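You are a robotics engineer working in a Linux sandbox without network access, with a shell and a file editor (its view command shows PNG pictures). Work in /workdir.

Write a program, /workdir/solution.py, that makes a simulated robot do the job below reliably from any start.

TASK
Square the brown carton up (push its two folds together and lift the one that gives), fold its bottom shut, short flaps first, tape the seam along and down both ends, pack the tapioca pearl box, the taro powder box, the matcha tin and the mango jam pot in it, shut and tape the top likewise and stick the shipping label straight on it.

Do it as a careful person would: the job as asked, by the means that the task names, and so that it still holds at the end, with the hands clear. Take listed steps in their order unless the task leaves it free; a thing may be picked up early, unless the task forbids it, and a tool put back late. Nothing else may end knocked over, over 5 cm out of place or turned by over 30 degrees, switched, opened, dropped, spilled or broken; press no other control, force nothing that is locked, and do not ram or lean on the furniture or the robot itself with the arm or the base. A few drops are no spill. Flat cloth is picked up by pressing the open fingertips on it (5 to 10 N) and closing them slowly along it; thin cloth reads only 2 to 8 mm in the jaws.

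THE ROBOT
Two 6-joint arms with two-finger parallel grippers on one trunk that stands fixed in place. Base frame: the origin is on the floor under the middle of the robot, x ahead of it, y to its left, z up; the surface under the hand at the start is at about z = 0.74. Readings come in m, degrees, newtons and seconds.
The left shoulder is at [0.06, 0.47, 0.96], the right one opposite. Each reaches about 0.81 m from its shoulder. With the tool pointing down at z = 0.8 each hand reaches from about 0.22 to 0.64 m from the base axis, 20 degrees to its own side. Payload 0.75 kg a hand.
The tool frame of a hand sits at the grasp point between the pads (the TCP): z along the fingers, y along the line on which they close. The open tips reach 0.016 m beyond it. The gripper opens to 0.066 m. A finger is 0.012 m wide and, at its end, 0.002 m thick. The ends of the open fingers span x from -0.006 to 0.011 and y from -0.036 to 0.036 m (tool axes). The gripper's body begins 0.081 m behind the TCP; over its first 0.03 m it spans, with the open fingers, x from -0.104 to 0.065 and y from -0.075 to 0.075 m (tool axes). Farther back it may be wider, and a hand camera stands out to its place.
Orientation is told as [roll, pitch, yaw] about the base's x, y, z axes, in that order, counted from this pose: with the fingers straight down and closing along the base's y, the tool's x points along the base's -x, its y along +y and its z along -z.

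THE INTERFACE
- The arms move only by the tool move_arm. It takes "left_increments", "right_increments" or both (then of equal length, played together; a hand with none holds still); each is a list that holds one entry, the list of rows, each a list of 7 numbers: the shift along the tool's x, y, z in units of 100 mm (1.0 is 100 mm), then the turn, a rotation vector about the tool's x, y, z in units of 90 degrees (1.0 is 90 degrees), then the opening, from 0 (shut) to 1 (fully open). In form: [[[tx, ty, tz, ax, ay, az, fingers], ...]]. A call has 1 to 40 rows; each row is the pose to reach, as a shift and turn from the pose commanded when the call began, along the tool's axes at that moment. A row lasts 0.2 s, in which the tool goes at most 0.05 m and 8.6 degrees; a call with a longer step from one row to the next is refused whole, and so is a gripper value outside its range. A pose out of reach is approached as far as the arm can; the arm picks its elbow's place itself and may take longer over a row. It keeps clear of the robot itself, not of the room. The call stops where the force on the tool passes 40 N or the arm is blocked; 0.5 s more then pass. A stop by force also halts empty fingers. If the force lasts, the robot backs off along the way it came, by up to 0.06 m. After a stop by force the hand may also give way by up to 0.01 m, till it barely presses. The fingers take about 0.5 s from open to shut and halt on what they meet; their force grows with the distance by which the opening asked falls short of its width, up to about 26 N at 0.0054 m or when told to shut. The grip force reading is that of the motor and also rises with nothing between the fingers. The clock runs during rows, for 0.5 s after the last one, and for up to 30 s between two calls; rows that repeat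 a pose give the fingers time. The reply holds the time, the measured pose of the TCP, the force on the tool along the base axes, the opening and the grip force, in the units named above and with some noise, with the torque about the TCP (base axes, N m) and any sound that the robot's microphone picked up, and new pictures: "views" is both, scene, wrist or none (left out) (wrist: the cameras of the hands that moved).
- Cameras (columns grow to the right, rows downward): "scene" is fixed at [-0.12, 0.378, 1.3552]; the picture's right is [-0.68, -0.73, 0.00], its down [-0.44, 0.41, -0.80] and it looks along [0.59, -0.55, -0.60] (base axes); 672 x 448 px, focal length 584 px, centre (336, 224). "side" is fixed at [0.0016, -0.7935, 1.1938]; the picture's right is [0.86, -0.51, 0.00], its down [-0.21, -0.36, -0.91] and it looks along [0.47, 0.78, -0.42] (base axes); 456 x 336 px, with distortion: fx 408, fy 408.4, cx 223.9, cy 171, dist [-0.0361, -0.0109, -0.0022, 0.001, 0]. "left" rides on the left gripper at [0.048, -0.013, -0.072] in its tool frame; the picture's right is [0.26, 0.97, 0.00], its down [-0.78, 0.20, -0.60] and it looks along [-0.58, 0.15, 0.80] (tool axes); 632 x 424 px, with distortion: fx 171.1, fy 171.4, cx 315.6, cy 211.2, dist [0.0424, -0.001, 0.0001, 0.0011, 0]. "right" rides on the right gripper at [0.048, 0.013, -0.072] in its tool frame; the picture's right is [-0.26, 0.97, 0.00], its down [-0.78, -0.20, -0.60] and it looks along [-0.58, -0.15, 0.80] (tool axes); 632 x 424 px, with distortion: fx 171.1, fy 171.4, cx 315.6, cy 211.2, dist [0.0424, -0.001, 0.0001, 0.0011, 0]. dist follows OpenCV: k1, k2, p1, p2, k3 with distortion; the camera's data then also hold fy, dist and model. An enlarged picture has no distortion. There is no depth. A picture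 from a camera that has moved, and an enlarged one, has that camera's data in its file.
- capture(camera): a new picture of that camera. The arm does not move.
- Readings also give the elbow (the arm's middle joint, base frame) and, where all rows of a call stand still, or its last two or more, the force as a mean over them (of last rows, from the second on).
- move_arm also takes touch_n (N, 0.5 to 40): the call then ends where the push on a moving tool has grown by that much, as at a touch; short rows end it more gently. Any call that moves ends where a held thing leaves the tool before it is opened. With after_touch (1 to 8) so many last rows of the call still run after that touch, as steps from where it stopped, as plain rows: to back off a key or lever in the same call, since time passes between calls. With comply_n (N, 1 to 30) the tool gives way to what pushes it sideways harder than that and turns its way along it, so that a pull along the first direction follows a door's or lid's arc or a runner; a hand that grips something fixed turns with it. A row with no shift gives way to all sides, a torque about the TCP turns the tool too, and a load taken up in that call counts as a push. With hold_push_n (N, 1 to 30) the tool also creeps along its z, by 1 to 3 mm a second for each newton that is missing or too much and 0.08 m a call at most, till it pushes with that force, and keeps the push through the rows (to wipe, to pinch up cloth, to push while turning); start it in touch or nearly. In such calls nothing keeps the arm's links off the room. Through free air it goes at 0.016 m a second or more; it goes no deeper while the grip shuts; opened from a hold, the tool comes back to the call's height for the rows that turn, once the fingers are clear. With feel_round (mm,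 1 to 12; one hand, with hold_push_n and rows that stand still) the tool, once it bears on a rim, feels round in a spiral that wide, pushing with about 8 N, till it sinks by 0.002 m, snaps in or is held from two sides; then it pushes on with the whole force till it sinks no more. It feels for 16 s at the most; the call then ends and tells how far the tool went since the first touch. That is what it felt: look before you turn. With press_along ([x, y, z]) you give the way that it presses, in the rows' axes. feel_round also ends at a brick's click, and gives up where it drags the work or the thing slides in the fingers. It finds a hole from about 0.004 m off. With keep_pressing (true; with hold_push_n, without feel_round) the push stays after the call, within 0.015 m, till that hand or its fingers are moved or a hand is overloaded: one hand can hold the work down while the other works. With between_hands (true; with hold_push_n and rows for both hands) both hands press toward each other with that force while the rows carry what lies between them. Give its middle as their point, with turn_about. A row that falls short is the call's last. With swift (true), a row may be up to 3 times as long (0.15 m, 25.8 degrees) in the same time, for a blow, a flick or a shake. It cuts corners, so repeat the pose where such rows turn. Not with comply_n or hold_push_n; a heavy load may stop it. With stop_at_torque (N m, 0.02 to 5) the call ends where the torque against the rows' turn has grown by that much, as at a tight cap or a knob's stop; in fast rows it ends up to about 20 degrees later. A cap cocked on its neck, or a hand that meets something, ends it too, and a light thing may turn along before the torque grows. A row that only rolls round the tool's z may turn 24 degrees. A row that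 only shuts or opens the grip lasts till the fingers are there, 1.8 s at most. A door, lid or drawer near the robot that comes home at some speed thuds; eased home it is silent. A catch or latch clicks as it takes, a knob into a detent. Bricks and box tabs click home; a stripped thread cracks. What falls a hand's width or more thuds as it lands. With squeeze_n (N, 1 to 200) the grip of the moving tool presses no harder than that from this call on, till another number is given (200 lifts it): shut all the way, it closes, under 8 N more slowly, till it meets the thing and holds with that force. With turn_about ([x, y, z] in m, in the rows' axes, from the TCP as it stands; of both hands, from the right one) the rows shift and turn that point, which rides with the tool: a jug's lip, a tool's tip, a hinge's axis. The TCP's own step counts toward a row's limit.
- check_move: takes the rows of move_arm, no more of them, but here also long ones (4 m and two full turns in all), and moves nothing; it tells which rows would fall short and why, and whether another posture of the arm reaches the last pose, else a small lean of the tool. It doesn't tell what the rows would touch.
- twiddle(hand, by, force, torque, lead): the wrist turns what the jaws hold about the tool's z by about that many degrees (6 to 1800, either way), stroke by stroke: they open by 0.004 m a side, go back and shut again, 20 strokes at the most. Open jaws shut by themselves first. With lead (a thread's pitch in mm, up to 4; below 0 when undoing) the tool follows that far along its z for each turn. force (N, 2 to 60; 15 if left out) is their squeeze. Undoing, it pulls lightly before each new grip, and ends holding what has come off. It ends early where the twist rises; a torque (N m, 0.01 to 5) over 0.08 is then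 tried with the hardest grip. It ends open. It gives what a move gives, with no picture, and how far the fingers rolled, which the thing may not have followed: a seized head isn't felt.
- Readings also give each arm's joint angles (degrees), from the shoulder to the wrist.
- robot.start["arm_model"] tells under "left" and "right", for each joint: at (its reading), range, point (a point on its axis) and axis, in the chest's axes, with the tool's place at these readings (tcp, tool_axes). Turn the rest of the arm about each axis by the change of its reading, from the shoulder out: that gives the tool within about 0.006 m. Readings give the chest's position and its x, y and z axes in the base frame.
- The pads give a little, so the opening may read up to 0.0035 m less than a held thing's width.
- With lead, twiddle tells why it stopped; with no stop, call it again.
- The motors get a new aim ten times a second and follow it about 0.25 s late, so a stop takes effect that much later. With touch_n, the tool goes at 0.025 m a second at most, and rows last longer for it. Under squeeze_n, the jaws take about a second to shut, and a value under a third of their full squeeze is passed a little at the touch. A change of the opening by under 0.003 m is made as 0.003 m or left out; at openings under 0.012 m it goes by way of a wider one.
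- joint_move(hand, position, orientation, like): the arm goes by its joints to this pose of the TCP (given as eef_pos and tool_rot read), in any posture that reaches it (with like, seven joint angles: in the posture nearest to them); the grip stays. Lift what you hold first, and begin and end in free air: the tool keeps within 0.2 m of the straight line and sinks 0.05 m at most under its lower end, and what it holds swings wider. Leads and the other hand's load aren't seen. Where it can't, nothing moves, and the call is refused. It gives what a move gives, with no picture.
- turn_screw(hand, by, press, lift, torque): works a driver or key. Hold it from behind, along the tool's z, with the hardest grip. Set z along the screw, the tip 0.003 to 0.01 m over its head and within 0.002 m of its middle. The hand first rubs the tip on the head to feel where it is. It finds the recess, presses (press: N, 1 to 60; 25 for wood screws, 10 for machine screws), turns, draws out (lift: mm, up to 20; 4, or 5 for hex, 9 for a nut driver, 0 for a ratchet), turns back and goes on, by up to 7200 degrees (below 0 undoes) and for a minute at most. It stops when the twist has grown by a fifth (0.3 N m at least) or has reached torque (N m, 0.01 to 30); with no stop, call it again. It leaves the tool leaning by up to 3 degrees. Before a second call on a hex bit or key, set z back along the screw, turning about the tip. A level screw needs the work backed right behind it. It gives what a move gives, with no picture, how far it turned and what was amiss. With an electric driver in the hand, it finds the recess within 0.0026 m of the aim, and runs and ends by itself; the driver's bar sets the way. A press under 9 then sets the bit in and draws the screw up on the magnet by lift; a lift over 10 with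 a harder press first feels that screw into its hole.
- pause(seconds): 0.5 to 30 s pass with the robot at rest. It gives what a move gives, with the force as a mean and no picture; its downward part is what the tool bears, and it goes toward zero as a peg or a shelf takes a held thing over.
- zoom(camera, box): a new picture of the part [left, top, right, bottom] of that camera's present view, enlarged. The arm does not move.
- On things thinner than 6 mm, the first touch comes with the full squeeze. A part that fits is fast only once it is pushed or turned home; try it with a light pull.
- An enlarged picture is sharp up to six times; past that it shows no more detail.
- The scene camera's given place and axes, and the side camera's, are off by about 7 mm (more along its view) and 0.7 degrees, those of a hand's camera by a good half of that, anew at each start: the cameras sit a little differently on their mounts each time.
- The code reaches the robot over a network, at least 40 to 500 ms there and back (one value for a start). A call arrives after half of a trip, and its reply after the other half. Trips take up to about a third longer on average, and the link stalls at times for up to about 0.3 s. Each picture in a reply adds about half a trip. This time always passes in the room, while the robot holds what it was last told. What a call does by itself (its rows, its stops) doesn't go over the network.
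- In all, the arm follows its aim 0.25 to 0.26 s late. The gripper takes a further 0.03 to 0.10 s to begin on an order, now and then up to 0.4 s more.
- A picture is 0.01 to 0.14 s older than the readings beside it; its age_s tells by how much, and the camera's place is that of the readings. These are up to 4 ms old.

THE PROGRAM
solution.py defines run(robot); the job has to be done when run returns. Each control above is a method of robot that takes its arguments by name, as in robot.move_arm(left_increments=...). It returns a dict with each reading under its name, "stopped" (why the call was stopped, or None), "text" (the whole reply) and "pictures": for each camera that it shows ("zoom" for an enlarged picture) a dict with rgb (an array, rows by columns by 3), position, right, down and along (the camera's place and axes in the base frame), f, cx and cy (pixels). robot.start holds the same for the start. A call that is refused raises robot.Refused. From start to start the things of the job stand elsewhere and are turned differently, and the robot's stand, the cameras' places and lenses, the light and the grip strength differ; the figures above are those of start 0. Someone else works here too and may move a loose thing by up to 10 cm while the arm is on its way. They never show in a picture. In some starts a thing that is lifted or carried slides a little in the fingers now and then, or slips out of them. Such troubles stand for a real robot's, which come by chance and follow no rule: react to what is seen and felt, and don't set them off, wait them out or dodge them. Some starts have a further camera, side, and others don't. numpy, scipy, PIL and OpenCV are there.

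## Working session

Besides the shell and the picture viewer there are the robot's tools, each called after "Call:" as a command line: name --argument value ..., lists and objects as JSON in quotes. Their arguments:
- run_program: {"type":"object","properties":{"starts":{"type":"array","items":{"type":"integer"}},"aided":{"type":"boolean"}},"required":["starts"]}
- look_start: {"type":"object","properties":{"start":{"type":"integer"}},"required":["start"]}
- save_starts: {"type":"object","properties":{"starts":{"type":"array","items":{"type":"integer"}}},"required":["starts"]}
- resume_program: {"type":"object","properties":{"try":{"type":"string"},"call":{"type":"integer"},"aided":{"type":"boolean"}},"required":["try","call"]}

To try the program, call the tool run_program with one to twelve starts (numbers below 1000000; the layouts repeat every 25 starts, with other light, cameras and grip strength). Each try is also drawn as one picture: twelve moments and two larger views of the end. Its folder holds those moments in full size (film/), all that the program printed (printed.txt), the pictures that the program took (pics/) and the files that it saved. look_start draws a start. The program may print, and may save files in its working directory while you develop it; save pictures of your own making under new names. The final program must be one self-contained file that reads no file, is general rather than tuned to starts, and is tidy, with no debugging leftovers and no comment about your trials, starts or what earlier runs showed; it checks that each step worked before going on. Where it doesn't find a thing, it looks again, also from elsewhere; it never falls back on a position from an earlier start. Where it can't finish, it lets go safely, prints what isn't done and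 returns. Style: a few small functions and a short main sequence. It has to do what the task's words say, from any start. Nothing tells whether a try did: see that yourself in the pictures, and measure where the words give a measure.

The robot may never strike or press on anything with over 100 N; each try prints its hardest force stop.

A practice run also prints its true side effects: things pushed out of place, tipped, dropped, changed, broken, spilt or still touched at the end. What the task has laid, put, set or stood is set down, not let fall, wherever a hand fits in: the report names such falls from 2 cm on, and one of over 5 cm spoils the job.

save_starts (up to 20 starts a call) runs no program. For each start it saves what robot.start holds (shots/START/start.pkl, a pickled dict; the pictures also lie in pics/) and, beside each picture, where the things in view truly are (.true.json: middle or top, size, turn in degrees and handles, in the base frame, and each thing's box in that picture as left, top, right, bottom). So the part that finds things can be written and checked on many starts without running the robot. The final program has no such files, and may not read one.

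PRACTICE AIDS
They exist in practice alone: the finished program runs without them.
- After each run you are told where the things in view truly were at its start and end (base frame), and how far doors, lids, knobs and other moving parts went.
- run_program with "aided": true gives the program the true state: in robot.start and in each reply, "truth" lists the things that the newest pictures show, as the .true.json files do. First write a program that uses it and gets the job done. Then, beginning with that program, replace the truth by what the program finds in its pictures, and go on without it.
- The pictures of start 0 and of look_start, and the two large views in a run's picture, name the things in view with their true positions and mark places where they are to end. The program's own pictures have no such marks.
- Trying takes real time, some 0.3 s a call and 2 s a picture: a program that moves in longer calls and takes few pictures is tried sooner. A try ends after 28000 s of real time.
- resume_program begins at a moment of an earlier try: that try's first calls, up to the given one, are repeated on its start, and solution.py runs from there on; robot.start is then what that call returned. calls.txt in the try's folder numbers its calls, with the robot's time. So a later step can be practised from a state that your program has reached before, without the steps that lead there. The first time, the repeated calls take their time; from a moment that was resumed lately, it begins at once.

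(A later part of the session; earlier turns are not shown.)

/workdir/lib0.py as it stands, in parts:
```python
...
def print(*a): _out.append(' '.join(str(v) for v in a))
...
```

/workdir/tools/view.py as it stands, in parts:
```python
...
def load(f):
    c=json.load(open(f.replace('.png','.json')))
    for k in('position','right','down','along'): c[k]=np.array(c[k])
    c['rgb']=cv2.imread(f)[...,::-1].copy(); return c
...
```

View /workdir/tmp/m1.png

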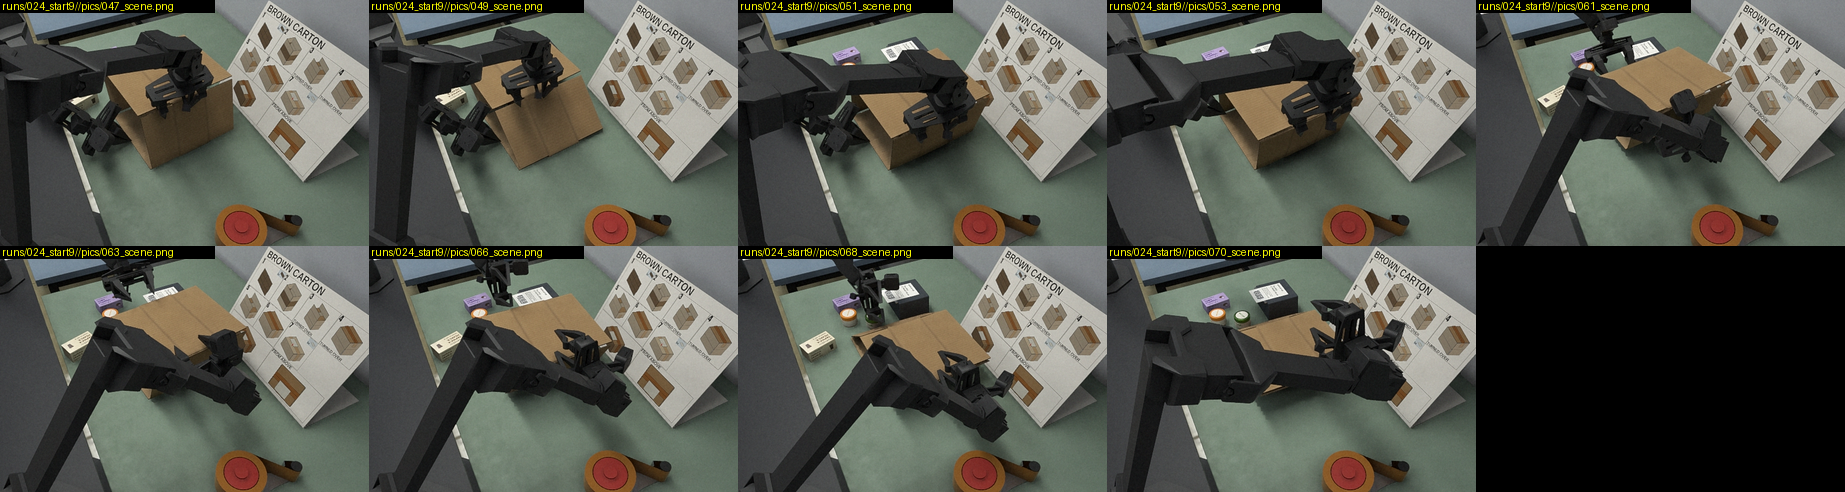

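```bash
cd /workdir && ls src exp tools runs && cat src/a_motion.py src/b_camera.py src/z_dev.py
```

```text
exp:
e1.py
e2.py
e3.py
e4.py
e5.py
e6.py
e7.py
e8.py
e9.py

runs:
003_start5
004_start0
004_start7
004_start8
005_start9
006_start3
006_start9
007_start9
008_start9
009_start9
010_start9
011_start9
012_start9
013_start9
014_start9
015_start9
016_start9
017_start9
018_start9
019_start9
020_start9
021_start9
022_start9
023_start9
024_start9

src:
a_motion.py
b_camera.py
z_dev.py

tools:
calib1.py
calib2.py
dev.py
last.sh
mk.sh
mont.py
sag.py
tab.py
view.py
import cv2
import numpy as np
from scipy.ndimage import map_coordinates
from scipy.optimize import least_squares
from scipy.spatial.transform import Rotation

X, Y, Z = np.eye(3)
TABLE = 0.74
DOWN = np.diag([-1.0, 1.0, -1.0])       # fingers straight down, closing along y
TIP = 0.016                             # from the grasp point to the fingertips


class Failed(Exception):
    """A step did not work."""


# ---------------------------------------------------------------- geometry

def vec(*v):
    return np.array(v, float)


def unit(v):
    return np.asarray(v, float) / np.linalg.norm(v)


def wrap(degrees, period=360):
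    return (degrees + period / 2) % period - period / 2


def turn(axis, degrees):
    a = np.radians(degrees)
    k = np.array([[0, -axis[2], axis[1]], [axis[2], 0, -axis[0]], [-axis[1], axis[0], 0]])
    return np.eye(3) + np.sin(a) * k + (1 - np.cos(a)) * k @ k


def rotvec(rot):
    return Rotation.from_matrix(rot).as_rotvec()


def rotmat(v):
    return Rotation.from_rotvec(v).as_matrix()


def heading(v):
    return np.degrees(np.arctan2(v[1], v[0]))


def level(azimuth):
    return turn(Z, azimuth)[:, 0]


def tool(azimuth, lean=0.0, roll=0.0):
    """Fingers leaning from straight down toward an azimuth; at roll 0 the camera is underneath."""
    return turn(Z, azimuth) @ turn(Y, -lean) @ DOWN @ turn(Z, roll)


# ---------------------------------------------------------------- arms

SHOULDER = {'left': vec(0.06, 0.47, 0.96), 'right': vec(0.06, -0.47, 0.96)}
UPPER, KINK, FORE, HAND = 0.3059, 11.31, 0.3, 0.1997
LIMITS = np.array([[-175, 175], [-104, 70], [2, 178], [-175, 175], [-105, 126], [-175, 175]])
FLANGE = np.array([[0, 0, 1], [0, 1, 0], [-1, 0, 0.0]])
DROOP = vec(0, 0.15, 0.09, 0.2, 0.2, 0)             # degrees per N m of the arm's weight
STIFFNESS = vec(1.2, 5.5, 5.5, 1.2, 1.2, 0.15)       # N m per degree
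FRICTION = vec(0.14, 0.8, 0.5, 0.3, 0.3, 0.2)       # degrees by which a joint stops short


def chain(side, q):
    """Forward kinematics: points and axes of the joints, and the tool's position and axes."""
    s = -1 if side == 'left' else 1
    waist = turn(Z, s * q[0])
    elbow = SHOULDER[side] + UPPER * (waist @ turn(Y, q[1] + KINK))[:, 2]
    fore = waist @ turn(Y, q[1] + q[2] - 90) @ turn(X, s * q[3])
    wrist = elbow + FORE * fore[:, 0]
    hand = fore @ turn(Y, q[4]) @ turn(X, s * q[5])
    points = np.array([SHOULDER[side], SHOULDER[side], elbow, wrist, wrist, wrist])
    axes = np.array([s * Z, waist[:, 1], waist[:, 1], s * fore[:, 0], fore[:, 1], s * hand[:, 0]])
    return points, axes, wrist + HAND * hand[:, 0], hand @ FLANGE


def postures(side, pos, rot):
    """Inverse kinematics: both wrist postures, with the arm stretched if the pose is too far."""
    s = -1 if side == 'left' else 1
    w = pos - HAND * rot[:, 2] - SHOULDER[side]
    d = np.clip(np.linalg.norm(w), 0.02, UPPER + FORE)
    lift = np.arccos(min(1, (UPPER ** 2 + d * d - FORE ** 2) / (2 * UPPER * d)))
    q1 = np.degrees(np.arctan2(np.hypot(w[0], w[1]), w[2]) - lift) - KINK
    q2 = np.degrees(np.arccos(min(1, (d * d - UPPER ** 2 - FORE ** 2) / (2 * UPPER * FORE)))) + KINK
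    m = (turn(Z, heading(w)) @ turn(Y, q1 + q2 - 90)).T @ rot @ FLANGE.T
    q3, q4, q5 = np.degrees([np.arctan2(m[1, 0], -m[2, 0]), np.arccos(np.clip(m[0, 0], -1, 1)),
                             np.arctan2(m[0, 1], m[0, 2])])
    return [vec(s * heading(w), q1, q2, s * q3, q4, s * q5),
            vec(s * heading(w), q1, q2, wrap(s * q3 + 180), -q4, wrap(s * q5 + 180))]


def margin(q):
    """Degrees left to the nearest end of a joint's range."""
    return min((q - LIMITS[:, 0]).min(), (LIMITS[:, 1] - q).min())


def weight_torques(side, q):
    points, axes, _, rot = chain(side, q)
    shoulder, elbow, wrist = points[1:4]
    masses = [(0.8, 0.3 * shoulder + 0.7 * elbow, 1), (0.73, 0.38 * elbow + 0.62 * wrist, 2),
              (0.87, wrist + 0.1 * rot[:, 2] - 0.017 * rot[:, 0], 5)]
    return sum((np.cross(c - points, -9.8 * m * Z) * axes).sum(1) * (np.arange(6) <= last)
               for m, c, last in masses)


class Arm:
    """One arm. Its poses are true poses: the joints' offsets, droop and friction are allowed for."""

    def __init__(self, side, reading):
        self.side = side
        self.offset = np.zeros(6)           # true minus read joint angles
        self.mount = np.zeros(6)            # true minus given camera pose, in the tool's axes
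        self.slack = np.zeros(6)            # the way in which each joint moved last
        self.read(reading)
        self.grip = 1.0
        self.restart()

    def read(self, reading):
        self.q = np.delete(reading[self.side + '_joint angles'], 2)
        self.width = reading[self.side + '_width']
        self.force = np.array(reading[self.side + '_wrist_force'])

    def pose(self):
        return chain(self.side, self.q + self.offset)[2:]

    def restart(self):
        """Go on from where the arm is."""
        self.push = np.zeros(3)             # the force that the fingertips are to exert
        self.aim = self.pose()
        self.aim_q = self.q + self.offset
        self.sent = self.command(self.aim_q)

    def command(self, q):
        points, axes, pos, rot = chain(self.side, q)
        torques = (np.cross(pos + TIP * rot[:, 2] - points, self.push) * axes).sum(1)
        motor = (q - self.offset - DROOP * weight_torques(self.side, q) + FRICTION * self.slack
                 + torques / STIFFNESS)
        return chain(self.side, motor)[2:]

    def advance(self, pos, rot, q=None):
        """Make a pose the aim and give the command that leads there."""
        if q is None:
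            q = min(postures(self.side, pos, rot), key=lambda p: np.abs(wrap(p - self.aim_q)).sum())
        self.slack = np.clip(self.slack + wrap(q - self.aim_q) / 0.4, -1, 1)
        self.aim, self.aim_q = (pos, rot), q
        return self.command(q)


class Rig:
    """The robot: moves its arms and takes pictures."""

    def __init__(self, robot):
        self.robot = robot
        self.left, self.right = Arm('left', robot.start), Arm('right', robot.start)

    def call(self, name, **arguments):
        reply = getattr(self.robot, name)(**arguments)
        if 'left_width' in reply:
            self.left.read(reply)
            self.right.read(reply)
        return reply

    def swing(self, arm, pos, rot, q=None):
        """Go through free air by the joints."""
        if q is None:
            q = min(postures(arm.side, pos, rot), key=lambda p: abs(p[3]) + 1000 * (margin(p) < 0))
        arm.sent = arm.advance(pos, rot, q)
        angles = Rotation.from_matrix(arm.sent[1] @ DOWN).as_euler('xyz', degrees=True)
        return self.call('joint_move', hand=arm.side, position=arm.sent[0].tolist(),
                         orientation=angles.tolist(), like=np.insert(q, 2, 0).tolist())

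    def move(self, paths, step=0.025, **options):
        """Follow {arm: [(position, axes, opening), ...]}; None keeps a value. Gives the last reply."""
        rows = {arm: [] for arm in paths}
        for goals in zip(*paths.values()):
            legs = []
            for arm, (pos, rot, grip) in zip(paths, goals):
                shift = 0 * X if pos is None else pos - arm.aim[0]
                spin = 0 * X if rot is None else rotvec(rot @ arm.aim[1].T)
                arm.grip = arm.grip if grip is None else grip
                legs.append((arm, *arm.aim, shift, spin))
            count = int(np.ceil(max(0.5, *(max(np.linalg.norm(shift), 0.25 * np.linalg.norm(spin)) / step
                                           for *_, shift, spin in legs))))
            for arm, pos, rot, shift, spin in legs:
                for t in np.arange(1, count + 1) / count:
                    rows[arm].append((*arm.advance(pos + t * shift, rotmat(t * spin) @ rot), arm.grip))
        for first in range(0, len(rows[arm]), 40):
            increments = {}
            for arm in rows:
                pos, rot = arm.sent
                part = rows[arm][first:first + 40]
                increments[arm.side + '_increments'] = [[
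                    [*(rot.T @ (p - pos) * 10).tolist(), *(rotvec(rot.T @ r) * 2 / np.pi).tolist(), float(g)]
                    for p, r, g in part]]
                arm.sent = part[-1][:2]
            reply = self.call('move_arm', **increments, **options)
            if reply['stopped'] or 'short by' in reply['text']:
                for arm in rows:
                    arm.restart()
                break
        return reply

    def go(self, arm, pos=None, rot=None, grip=None, **options):
        return self.move({arm: [(pos, rot, grip)]}, **options)


# ---------------------------------------------------------------- cameras

def project(cam, points):
    d = np.asarray(points) - cam['position']
    depth = np.maximum(d @ cam['along'], 1e-3)
    x, y = d @ cam['right'] / depth, d @ cam['down'] / depth
    if 'dist' in cam:
        k1, k2, p1, p2, _ = cam['dist']
        r2 = np.minimum(x * x + y * y, 8)
        scale = 1 + k1 * r2 + k2 * r2 * r2
        x, y = (x * scale + 2 * p1 * x * y + p2 * (r2 + 2 * x * x),
                y * scale + p1 * (r2 + 2 * y * y) + 2 * p2 * x * y)
    return np.stack([cam['f'] * x + cam['cx'], cam.get('fy', cam['f']) * y + cam['cy']], -1)


# ---- DEV
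import pickle, traceback, os
np.set_printoptions(precision=4, suppress=True, linewidth=200)
LOG=[]; _out=[]; TRUTH={}; STATES={}
def log(*a): _out.append(' '.join(str(v) for v in a))
_call=Rig.call
def _note(r):
    for t in r.get('truth') or []: TRUTH[t['name'].replace('brown carton ','')]=t
def _devcall(self,name,**k):
    r=_call(self,name,**k); _note(r); self.n=getattr(self,'n',0)+1
    LOG.append(dict(n=self.n,name=name,args=k,reply={a:b for a,b in r.items() if a!='pictures'},arms={a.side:dict(a.__dict__) for a in(self.left,self.right)}))
    if r.get('stopped'): log(f'[{self.n}] STOP',r['stopped'][:150])
    for l in r['text'].split('\n'):
        if ':' not in l or any(w in l for w in('sound','heard','short','held','left the')):
            if name not in('zoom','capture') and l!=r.get('stopped'): log(f'[{self.n}] TEXT',l[:200])
    return r
Rig.call=_devcall
def show(rig,tag,*arms):
    for a in arms:
        p,R=a.pose()
        log(f'[{rig.n}] {tag} {a.side[0]}',np.round(p,3),'err',np.round((p-a.aim[0])*1e3).astype(int),np.round(np.degrees(rotvec(R@a.aim[1].T)),1),'F',a.force,'w',a.width,'q',np.round(a.q).astype(int))
def angles(tag=''):
    log('   ',tag,' '.join(''.join(w[0] for w in k.split())+f"={t['now']:.1f}" for k,t in sorted(TRUTH.items()) if 'now' in t),'| C',TRUTH['brown carton']['centre'],TRUTH['brown carton']['yaw'],TRUTH['brown carton']['tilt'])
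def snap(rig,cam='scene'): return rig.call('capture',camera=cam)
def resume(rig,run,n):
    L=[e for e in pickle.load(open(f'/workdir/runs/{run}/log.pkl','rb')) if e['n']<=n]
    for a in(rig.left,rig.right): a.__dict__.update(L[-1]['arms'][a.side])
    for e in L: _note(e['reply'])
    LOG.extend(L); rig.n=n
CAL={9:dict(right=[-0.5,0.2,0.2,1.7,-0.3,-0.8],left=[0.9,0.6,-0.5,-3,0.2,3]),3:dict(right=[0,0,.7,.7,-1.5,-4.3],left=[.6,.9,-.6,-3.1,.9,.2])}
def usecal(rig,s):
    for a in(rig.left,rig.right): a.offset=np.array(CAL[s][a.side],float); a.restart()
def run(robot):
    rig=Rig(robot); rig.n=0; _note(robot.start)
    try: main(rig)
    except Exception: log(traceback.format_exc())
    finally:
        pickle.dump(LOG,open('log.pkl','wb')); open('out.txt','w').write('\n'.join(_out)+'\n')
def zoomat(rig,cam,P,half,pic=None):
    pic=pic or snap(rig,cam)['pictures'][cam]
    H,W=pic['rgb'].shape[:2]; u,v=project(pic,P); hv=half*H/W
    l=np.clip(u-half,0,W-2*half); t=np.clip(v-hv,0,H-2*hv)
    rig.call('zoom',camera=cam,box=[int(x) for x in(l,t,l+2*half,t+2*hv)]); return pic
def carton():
    c=vec(*TRUTH['brown carton']['centre']); c[2]=TABLE
    u=level(TRUTH['brown carton']['yaw']); return c,u,np.cross(Z,u)
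tip=lambda p,Rm:p-Rm[:,2]*TIP
def low(Rm,w=.034): return Rm[:,1]*(-np.sign(Rm[2,1]))*w
def frame(z,y):
    z=unit(z); y=unit(y-z*(y@z)); return np.column_stack([np.cross(y,z),y,z])
def trace(side,poses,q):
    qs=[]
    for p,r in poses:
        q=min(postures(side,p,r),key=lambda k:np.abs(wrap(k-q)).sum()); 
        if qs: q=qs[-1]+wrap(q-qs[-1])
        qs.append(q)
    return np.array(qs)
def dense(poses,step=.03):
    out=[poses[0]]
    for (p0,r0),(p1,r1) in zip(poses,poses[1:]):
        s=rotvec(r1@r0.T); n=int(max(np.linalg.norm(p1-p0),.25*np.linalg.norm(s))/step)+1
        out+=[(p0+(p1-p0)*t,rotmat(s*t)@r0) for t in np.arange(1,n+1)/n]
    return out
def best(side,poses,verbose=True):
    poses=dense(poses); T=[trace(side,poses,q) for q in postures(side,*poses[0])]
    sc=[min(margin(q) for q in t) for t in T]; t=T[int(np.argmax(sc))]
    if verbose: log('plan',side,np.round(sc),'min',t.min(0).round(),'max',t.max(0).round(),'step',np.abs(np.diff(t,axis=0)).max(initial=0).round())
    return t[0]
```

```bash
cd /workdir && cat exp/e8.py exp/e9.py tools/mk.sh tools/last.sh tools/dev.py; cat shots/9/pics/*scene*.true.json | head -c 6000
```

```text
def main(rig):
    resume(rig,'018_start9',7); L,R=rig.left,rig.right
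    c,u,v=carton()
    rf=c+.29*u-.03*v
    RR=tool(heading(-u),15)
    rig.swing(R,tip(rf+.02*u+.1*Z,RR),RR)
    RL=frame(.68*v+.2*u-.7*Z,v)
    e=c+.0*u-.1345*v
    rig.go(L,grip=0)
    rig.swing(L,tip(e+.08*Z,RL),RL)
    rig.go(L,tip(e-.002*v+.007*Z,RL),step=.01); show(rig,'pre',L)
    rig.go(L,tip(e+.002*v+.007*Z,RL),step=.002)
    L.push=-18*Z; rig.go(L,tip(e+.002*v+.005*Z,RL)); show(rig,'pin',L)
    zoomat(rig,'left',e,60); angles()
    rig.go(R,tip(rf+.02*u+.003*Z,RR),step=.012)
    rig.go(R,tip(rf+.001*u+.003*Z,RR),step=.004); R.push=-11*u; rig.go(R); show(rig,'in',R); snap(rig); angles()
    p0=R.aim[0]
    for a in(10,20,30,45,60,75,90,105):
        a_=np.radians(a); r=.17-.02*np.clip((a-15)/30,0,1); R.push=-11*u*np.clip((65-a)/40,0,1)
        rig.go(R,p0+r*np.sin(a_)*Z-.17*(1-np.cos(a_))*u,step=.008); show(rig,f'up{a}',L,R); snap(rig); angles()
    rig.go(R,R.aim[0]+.08*u,step=.008); snap(rig); angles()
    rig.call('pause',seconds=10); snap(rig); angles()
def main(rig):
    resume(rig,'022_start9',34); L,R=rig.left,rig.right
    c,u,v=carton()
    d=.06*u-.0*v
    rig.move({L:[(L.aim[0]+d,None,None)],R:[(R.aim[0]+d,None,None)]},step=.008); snap(rig); angles('slid'); show(rig,'',L,R)
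    p0=R.aim[0]-.15*np.sin(np.radians(105))*Z+.17*(1-np.cos(np.radians(105)))*u
    def arc(a,b):
        n=int(abs(b-a)/5)+1
        rig.move({R:[(p0+(.15*np.sin(t)+(.0 if t<1.9 else .03*(t-1.9)))*Z-.17*(1-np.cos(t))*u,None,None) for t in np.radians(np.linspace(a,b,n+1)[1:])]})
        snap(rig); angles(f'{b}')
    arc(105,142); show(rig,'',L,R); arc(142,75)
    L.push=0*Z; rig.move({L:[(L.aim[0]+.01*Z,None,None),(L.aim[0]-.01*v+.14*Z,None,None)],R:[(R.aim[0]+.02*u,None,None),(R.aim[0]+.04*u+.06*Z,None,None)]})
    snap(rig); angles('free')
    c,u,v=carton(); m=c+.0885*Z
    P={}
    for a,s in((L,-1),(R,1)):
        R0=tool(heading(-s*u),60); R1=tool(heading(-s*u),90); R2=turn(-u,90)@R1
        t=lambda g,z,Rm:(tip(m+s*u*g+z*Z,Rm),Rm)
        P[a]=[t(.17,.1,R0),t(.15,0,R0),t(.126,0,R0),t(.126,.11,R0),t(.123,.11,R1),t(.123,.11,turn(-u,45)@R1),t(.123,.11,R2),t(.123,.05,R2),t(.16,.05,R2),t(.17,.22,R2)]
    rig.go(L,L.aim[0]-.15*u+.1*Z,grip=1)
    for a in(R,L): rig.swing(a,*P[a][0],best(a.side,P[a]))
    go=lambda i,j,**k:rig.move({a:[(*p,None) for p in P[a][i:j]] for a in P},**k)
    go(1,2); go(2,3,step=.008); L.push=6*u; R.push=-6*u; go(2,3); show(rig,'clamp',L,R); snap(rig); angles()
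    go(3,5,step=.015); snap(rig); angles(); go(5,7,step=.02); snap(rig); angles(); show(rig,'rolled',L,R)
    go(7,8,step=.008); show(rig,'down',L,R); snap(rig); angles(); L.push=0*u; R.push=0*u; go(8,10); snap(rig); angles(); log(TRUTH['brown carton'],TRUTH['inside'])
#!/bin/bash
cd /workdir; cat src/[a-y]_*.py src/z_dev.py "$@" > solution.py; python3 -m py_compile solution.py
#!/bin/bash
# prints out.txt of the last run and makes a montage of its pictures
cd /workdir; d=$(ls -dt runs/*/ | head -1); echo $d; cat $d/out.txt
f=$(ls $d/pics/*.png | grep -v '/000_'); [ -n "$f" ] && python3 tools/mont.py tmp/m1.png ${1:-3} ${2:-0.9} $f
import sys,glob,pickle,json
src=''.join(open(f).read() for f in sorted(glob.glob('/workdir/src/[a-y]_*.py')))
exec(compile(src,'src','exec'))
np.set_printoptions(precision=3, suppress=True, linewidth=200)
def getlog(run): return pickle.load(open(f'/workdir/runs/{run}/log.pkl','rb'))
def loadpic(f):
    c=json.load(open(f.replace('.png','.json')))
    for k in('position','right','down','along'): c[k]=np.array(c[k])
    c['rgb']=cv2.imread(f)[...,::-1].copy(); return c
{"time_s": 0.0, "things": [{"name": "brown carton", "centre": [0.39, -0.105, 0.742], "size": [0.24, 0.101, 0.004], "yaw": -90.0, "tilt": 0, "foot_top_z": [0.74, 0.743]}, {"name": "tapioca pearl box", "centre": [0.25, 0.088, 0.76], "size": [0.095, 0.052, 0.04], "yaw": -162.0, "tilt": 0, "foot_top_z": [0.74, 0.78], "box": [111, 155, 181, 213]}, {"name": "brown carton inside", "top": [0.345, -0.105, 0.828], "size": [0.228, 0.158], "yaw": -90.0}, {"name": "taro powder box", "centre": [0.399, 0.269, 0.758], "size": [0.085, 0.05, 0.036], "yaw": 6.0, "tilt": 0, "foot_top_z": [0.74, 0.776], "box": [172, 84, 225, 126]}, {"name": "matcha tin", "centre": [0.445, 0.09, 0.76], "size": [0.054,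 0.054, 0.041], "yaw": -90.0, "tilt": 0, "foot_top_z": [0.74, 0.781], "box": [237, 131, 269, 166]}, {"name": "mango jam pot", "centre": [0.379, 0.181, 0.76], "size": [0.054, 0.054, 0.041], "yaw": -120.0, "tilt": 0, "foot_top_z": [0.74, 0.781], "box": [186, 114, 218, 148]}, {"name": "shipping label", "centre": [0.555, 0.14, 0.815], "size": [0.076, 0.114, 0.0], "yaw": -90.0, "tilt": 0, "foot_top_z": [0.814, 0.816], "box": [260, 74, 334, 112]}, {"name": "brown carton left bottom flap", "centre": [0.3, -0.07, 0.749], "handles": [[0.265, -0.097, 0.75]], "moves": "turns", "axis": [0.0, -1.0, 0.03], "pivot": [0.343, -0.07, 0.749], "now": 0.0, "shut_open": [90.0, 0.0], "box": [165, 199, 250, 285]}, {"name": "brown carton front bottom flap", "centre": [0.296, -0.105, 0.742], "handles": [[0.261, -0.066, 0.742]], "moves": "turns", "axis": [0.0, 1.0, 0.0], "pivot": [0.339, -0.105, 0.742], "now": 0.0, "shut_open": [90.0, 0.0], "box": [163, 217, 248, 325]}, {"name": "brown carton left wall", "centre": [0.39, -0.07, 0.749], "moves": "turns", "axis": [-1.0, 0.0, 0.0], "pivot": [0.39, -0.155, 0.75], "now": 2.0, "shut_open": [90.0, 0.0], "box": [214, 181, 307, 264]}, {"name": "label feeder", "centre": [0.581, 0.14, 0.777], "size": [0.12, 0.118, 0.075], "yaw": -90.0, "tilt": 0, "foot_top_z": [0.74, 0.815], "box": [270, 67, 352, 146]}, {"name": "brown carton back bottom flap", "centre": [0.296, -0.275, 0.752], "handles": [[0.261, -0.314, 0.752]], "moves": "turns", "axis": [0.0, -1.0, 0.0], "pivot": [0.339, -0.275, 0.752], "now": 0.0, "shut_open": [90.0, 0.0], "box": [194, 267, 315, 424]}, {"name": "brown carton left top flap", "centre": [0.48, -0.07, 0.749], "handles": [[0.515, -0.07, 0.749]], "moves": "turns", "axis": [0.0, 1.0, -0.03], "pivot": [0.437, -0.07, 0.749], "now": 0.0, "shut_open":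 [90.0, 0.0], "box": [267, 167, 355, 243]}, {"name": "brown carton back wall", "centre": [0.39, -0.275, 0.752], "moves": "turns", "axis": [-1.0, 0.0, 0.0], "pivot": [0.39, -0.395, 0.75], "now": 178.0, "shut_open": [90.0, 0.0], "box": [248, 243, 387, 397]}, {"name": "brown carton front top flap", "centre": [0.484, -0.105, 0.742], "handles": [[0.519, -0.105, 0.742]], "moves": "turns", "axis": [0.0, -1.0, 0.0], "pivot": [0.441, -0.105, 0.742], "now": 0.0, "shut_open": [90.0, 0.0], "box": [309, 168, 357, 244]}, {"name": "brown carton right bottom flap", "centre": [0.3, -0.31, 0.745], "handles": [[0.265, -0.283, 0.744]], "moves": "turns", "axis": [0.0, 1.0, -0.03], "pivot": [0.343, -0.31, 0.745], "now": -0.0, "shut_open": [90.0, 0.0], "box": [256, 396, 316, 424]}]}
```

```bash
cd /workdir && cat runs/022_start9/out.txt | cut -c1-260; python3 - <<'E'
import json
d=json.load(open('/workdir/shots/9/pics/000_scene.true.json'))
for t in d['things']: print(t['name'])
E
ls shots/9/pics
```

```text
[11] pre l [ 0.312 -0.092  0.76 ] err [ 0 -1  1] [-0.1 -0.1 -0. ] F [-0.3  4.4  2.3] w 0.0 q [ 77  59  64 -54  50  30]
[13] pin l [ 0.314 -0.092  0.754] err [-2 -1 -3] [ 0.3  0.1 -0.6] F [-3.4  7.4 19.9] w 0.0 q [ 77  59  64 -54  50  29]
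     bbf=0.0 btf=0.0 bw=178.0 fbf=-0.1 ftf=0.1 lbf=0.0 ltf=0.0 lw=2.0 rbf=-0.0 rtf=-0.0 rw=2.0 | C [0.459, -0.086, 0.742] -87.0 0
[18] in r [ 0.442 -0.381  0.756] err [-2  1 -3] [ 0.3  0.8 -1.9] F [ 2.  -9.5  0.7] w 0.066 q [   6   31  112   23   40 -104]
     bbf=0.0 btf=0.0 bw=178.0 fbf=-0.1 ftf=0.1 lbf=0.0 ltf=0.0 lw=2.0 rbf=-0.0 rtf=-0.0 rw=2.0 | C [0.459, -0.085, 0.742] -87.0 0
[20] up10 l [ 0.314 -0.092  0.754] err [-1 -2 -3] [ 0.3  0.  -0.3] F [-3.7  7.3 19.9] w 0.0 q [ 77  60  63 -54  50  29]
[20] up10 r [ 0.442 -0.377  0.789] err [-2  3  1] [ 0.6  0.8 -1.3] F [ 3.  -7.2 -2.9] w 0.066 q [   6   26  111   21   45 -102]
     bbf=0.0 btf=0.0 bw=166.7 fbf=0.1 ftf=0.1 lbf=0.0 ltf=0.0 lw=13.3 rbf=-0.0 rtf=-0.0 rw=2.0 | C [0.459, -0.085, 0.742] -87.0 0
[22] up20 l [ 0.314 -0.092  0.754] err [-1 -2 -3] [ 0.3  0.  -0.3] F [-2.2  5.2 19.1] w 0.0 q [ 77  60  63 -54  50  29]
[22] up20 r [ 0.444 -0.367  0.818] err [0 6 2] [ 0.5 -0.  -0.8] F [ 0.1 -8.1 -1.7] w 0.066 q [  8  22 110  19  48 -98]
     bbf=0.0 btf=0.0 bw=156.0 fbf=-0.1 ftf=0.1 lbf=0.0 ltf=0.0 lw=24.0 rbf=-0.0 rtf=-0.0 rw=2.0 | C [0.46, -0.084, 0.742] -87.0 0
[24] up30 l [ 0.314 -0.092  0.754] err [-1 -1 -3] [ 0.3 -0.  -0.2] F [-2.1  6.1 18.5] w 0.0 q [ 77  60  63 -54  50  29]
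[24] up30 r [ 0.444 -0.354  0.842] err [1 6 4] [ 0.4 -0.1 -0.5] F [ 1.6 -6.7 -1.5] w 0.066 q [ 10  19 109  18  51 -95]
     bbf=0.0 btf=0.0 bw=146.6 fbf=-0.1 ftf=0.1 lbf=0.0 ltf=0.0 lw=33.4 rbf=-0.0 rtf=-0.0 rw=33.4 | C [0.46, -0.084, 0.742] -87.0 0
[26] up45 l [ 0.314 -0.092  0.754] err [-1 -1 -3] [ 0.3 -0.  -0.2] F [-2.2  5.2 19.1] w 0.0 q [ 77  60  63 -54  50  29]
[26] up45 r [ 0.443 -0.334  0.868] err [ 2 -1  3] [ 0.1 -0.2 -0.8] F [-0.4 -5.3  0.1] w 0.066 q [ 13  17 107  17  55 -90]
     bbf=0.0 btf=0.0 bw=135.8 fbf=-0.1 ftf=0.1 lbf=0.0 ltf=0.0 lw=44.2 rbf=-0.0 rtf=-0.0 rw=44.2 | C [0.46, -0.084, 0.742] -86.0 0
[28] up60 l [ 0.315 -0.092  0.754] err [-1 -2 -2] [ 0.2 -0.  -0.2] F [-1.5  3.5 18.1] w 0.0 q [ 77  60  63 -54  50  29]
[28] up60 r [ 0.443 -0.303  0.892] err [ 3 -6  4] [-0.3 -0.4 -0.5] F [-2.  -4.3  1. ] w 0.0658 q [ 17  16 103  15  58 -84]
     bbf=0.0 btf=0.0 bw=122.4 fbf=-0.1 ftf=0.1 lbf=0.0 ltf=0.0 lw=57.6 rbf=0.1 rtf=-0.0 rw=57.6 | C [0.46, -0.084, 0.742] -86.0 0
[30] up75 l [ 0.315 -0.092  0.754] err [-1 -2 -2] [ 0.2 -0.  -0.2] F [-1.6  4.9 18.8] w 0.0 q [ 77  60  63 -54  50  29]
[30] up75 r [ 0.442 -0.264  0.905] err [ 4 -8  2] [-0.3 -0.6 -0.6] F [-2.6 -4.5  2.8] w 0.066 q [ 23  16  99  14  60 -77]
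     bbf=0.0 btf=0.0 bw=107.5 fbf=-0.1 ftf=0.1 lbf=0.0 ltf=0.0 lw=72.5 rbf=0.9 rtf=-0.0 rw=72.5 | C [0.46, -0.083, 0.742] -86.0 0
[32] up90 l [ 0.314 -0.092  0.753] err [-1 -2 -3] [ 0.3 -0.1 -0.3] F [-2.5  4.8 18.8] w 0.0 q [ 77  60  63 -54  50  29]
[32] up90 r [ 0.439 -0.215  0.913] err [ 4 -2  4] [-0.  -0.6  0.3] F [-4.7 -3.5  4.5] w 0.0658 q [ 29  19  94  14  61 -71]
     bbf=0.0 btf=0.0 bw=90.1 fbf=-0.1 ftf=0.1 lbf=0.0 ltf=0.0 lw=89.9 rbf=1.0 rtf=-0.0 rw=89.9 | C [0.46, -0.083, 0.742] -86.0 0
[34] up105 l [ 0.314 -0.092  0.753] err [-1 -2 -3] [ 0.3 -0.1 -0.3] F [-2.7  3.8 18.5] w 0.0 q [ 77  60  63 -54  50  29]
[34] up105 r [ 0.436 -0.172  0.904] err [ 3 -3  0] [-0.5 -0.1  0.2] F [-3.8 -3.2  0.5] w 0.066 q [ 34  23  88  13  61 -65]
     bbf=0.0 btf=0.0 bw=73.8 fbf=-0.1 ftf=0.1 lbf=0.0 ltf=0.0 lw=106.2 rbf=1.1 rtf=-0.0 rw=106.2 | C [0.46, -0.083, 0.742] -86.0 0
     bbf=0.0 btf=0.0 bw=102.0 fbf=-0.1 ftf=0.1 lbf=0.0 ltf=0.0 lw=78.0 rbf=1.1 rtf=-0.0 rw=78.0 | C [0.46, -0.084, 0.742] -86.0 0
     bbf=0.0 btf=0.0 bw=102.2 fbf=-0.1 ftf=0.1 lbf=0.0 ltf=0.0 lw=77.8 rbf=1.1 rtf=-0.0 rw=77.8 | C [0.46, -0.084, 0.742] -86.0 0
brown carton
tapioca pearl box
brown carton inside
taro powder box
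matcha tin
mango jam pot
shipping label
brown carton left bottom flap
brown carton front bottom flap
brown carton left wall
label feeder
brown carton back bottom flap
brown carton left top flap
brown carton back wall
brown carton front top flap
brown carton right bottom flap
000_left.json
000_left.png
000_left.true.json
000_right.json
000_right.png
000_right.true.json
000_scene.json
000_scene.png
000_scene.true.json
000_side.json
000_side.png
000_side.true.json
```

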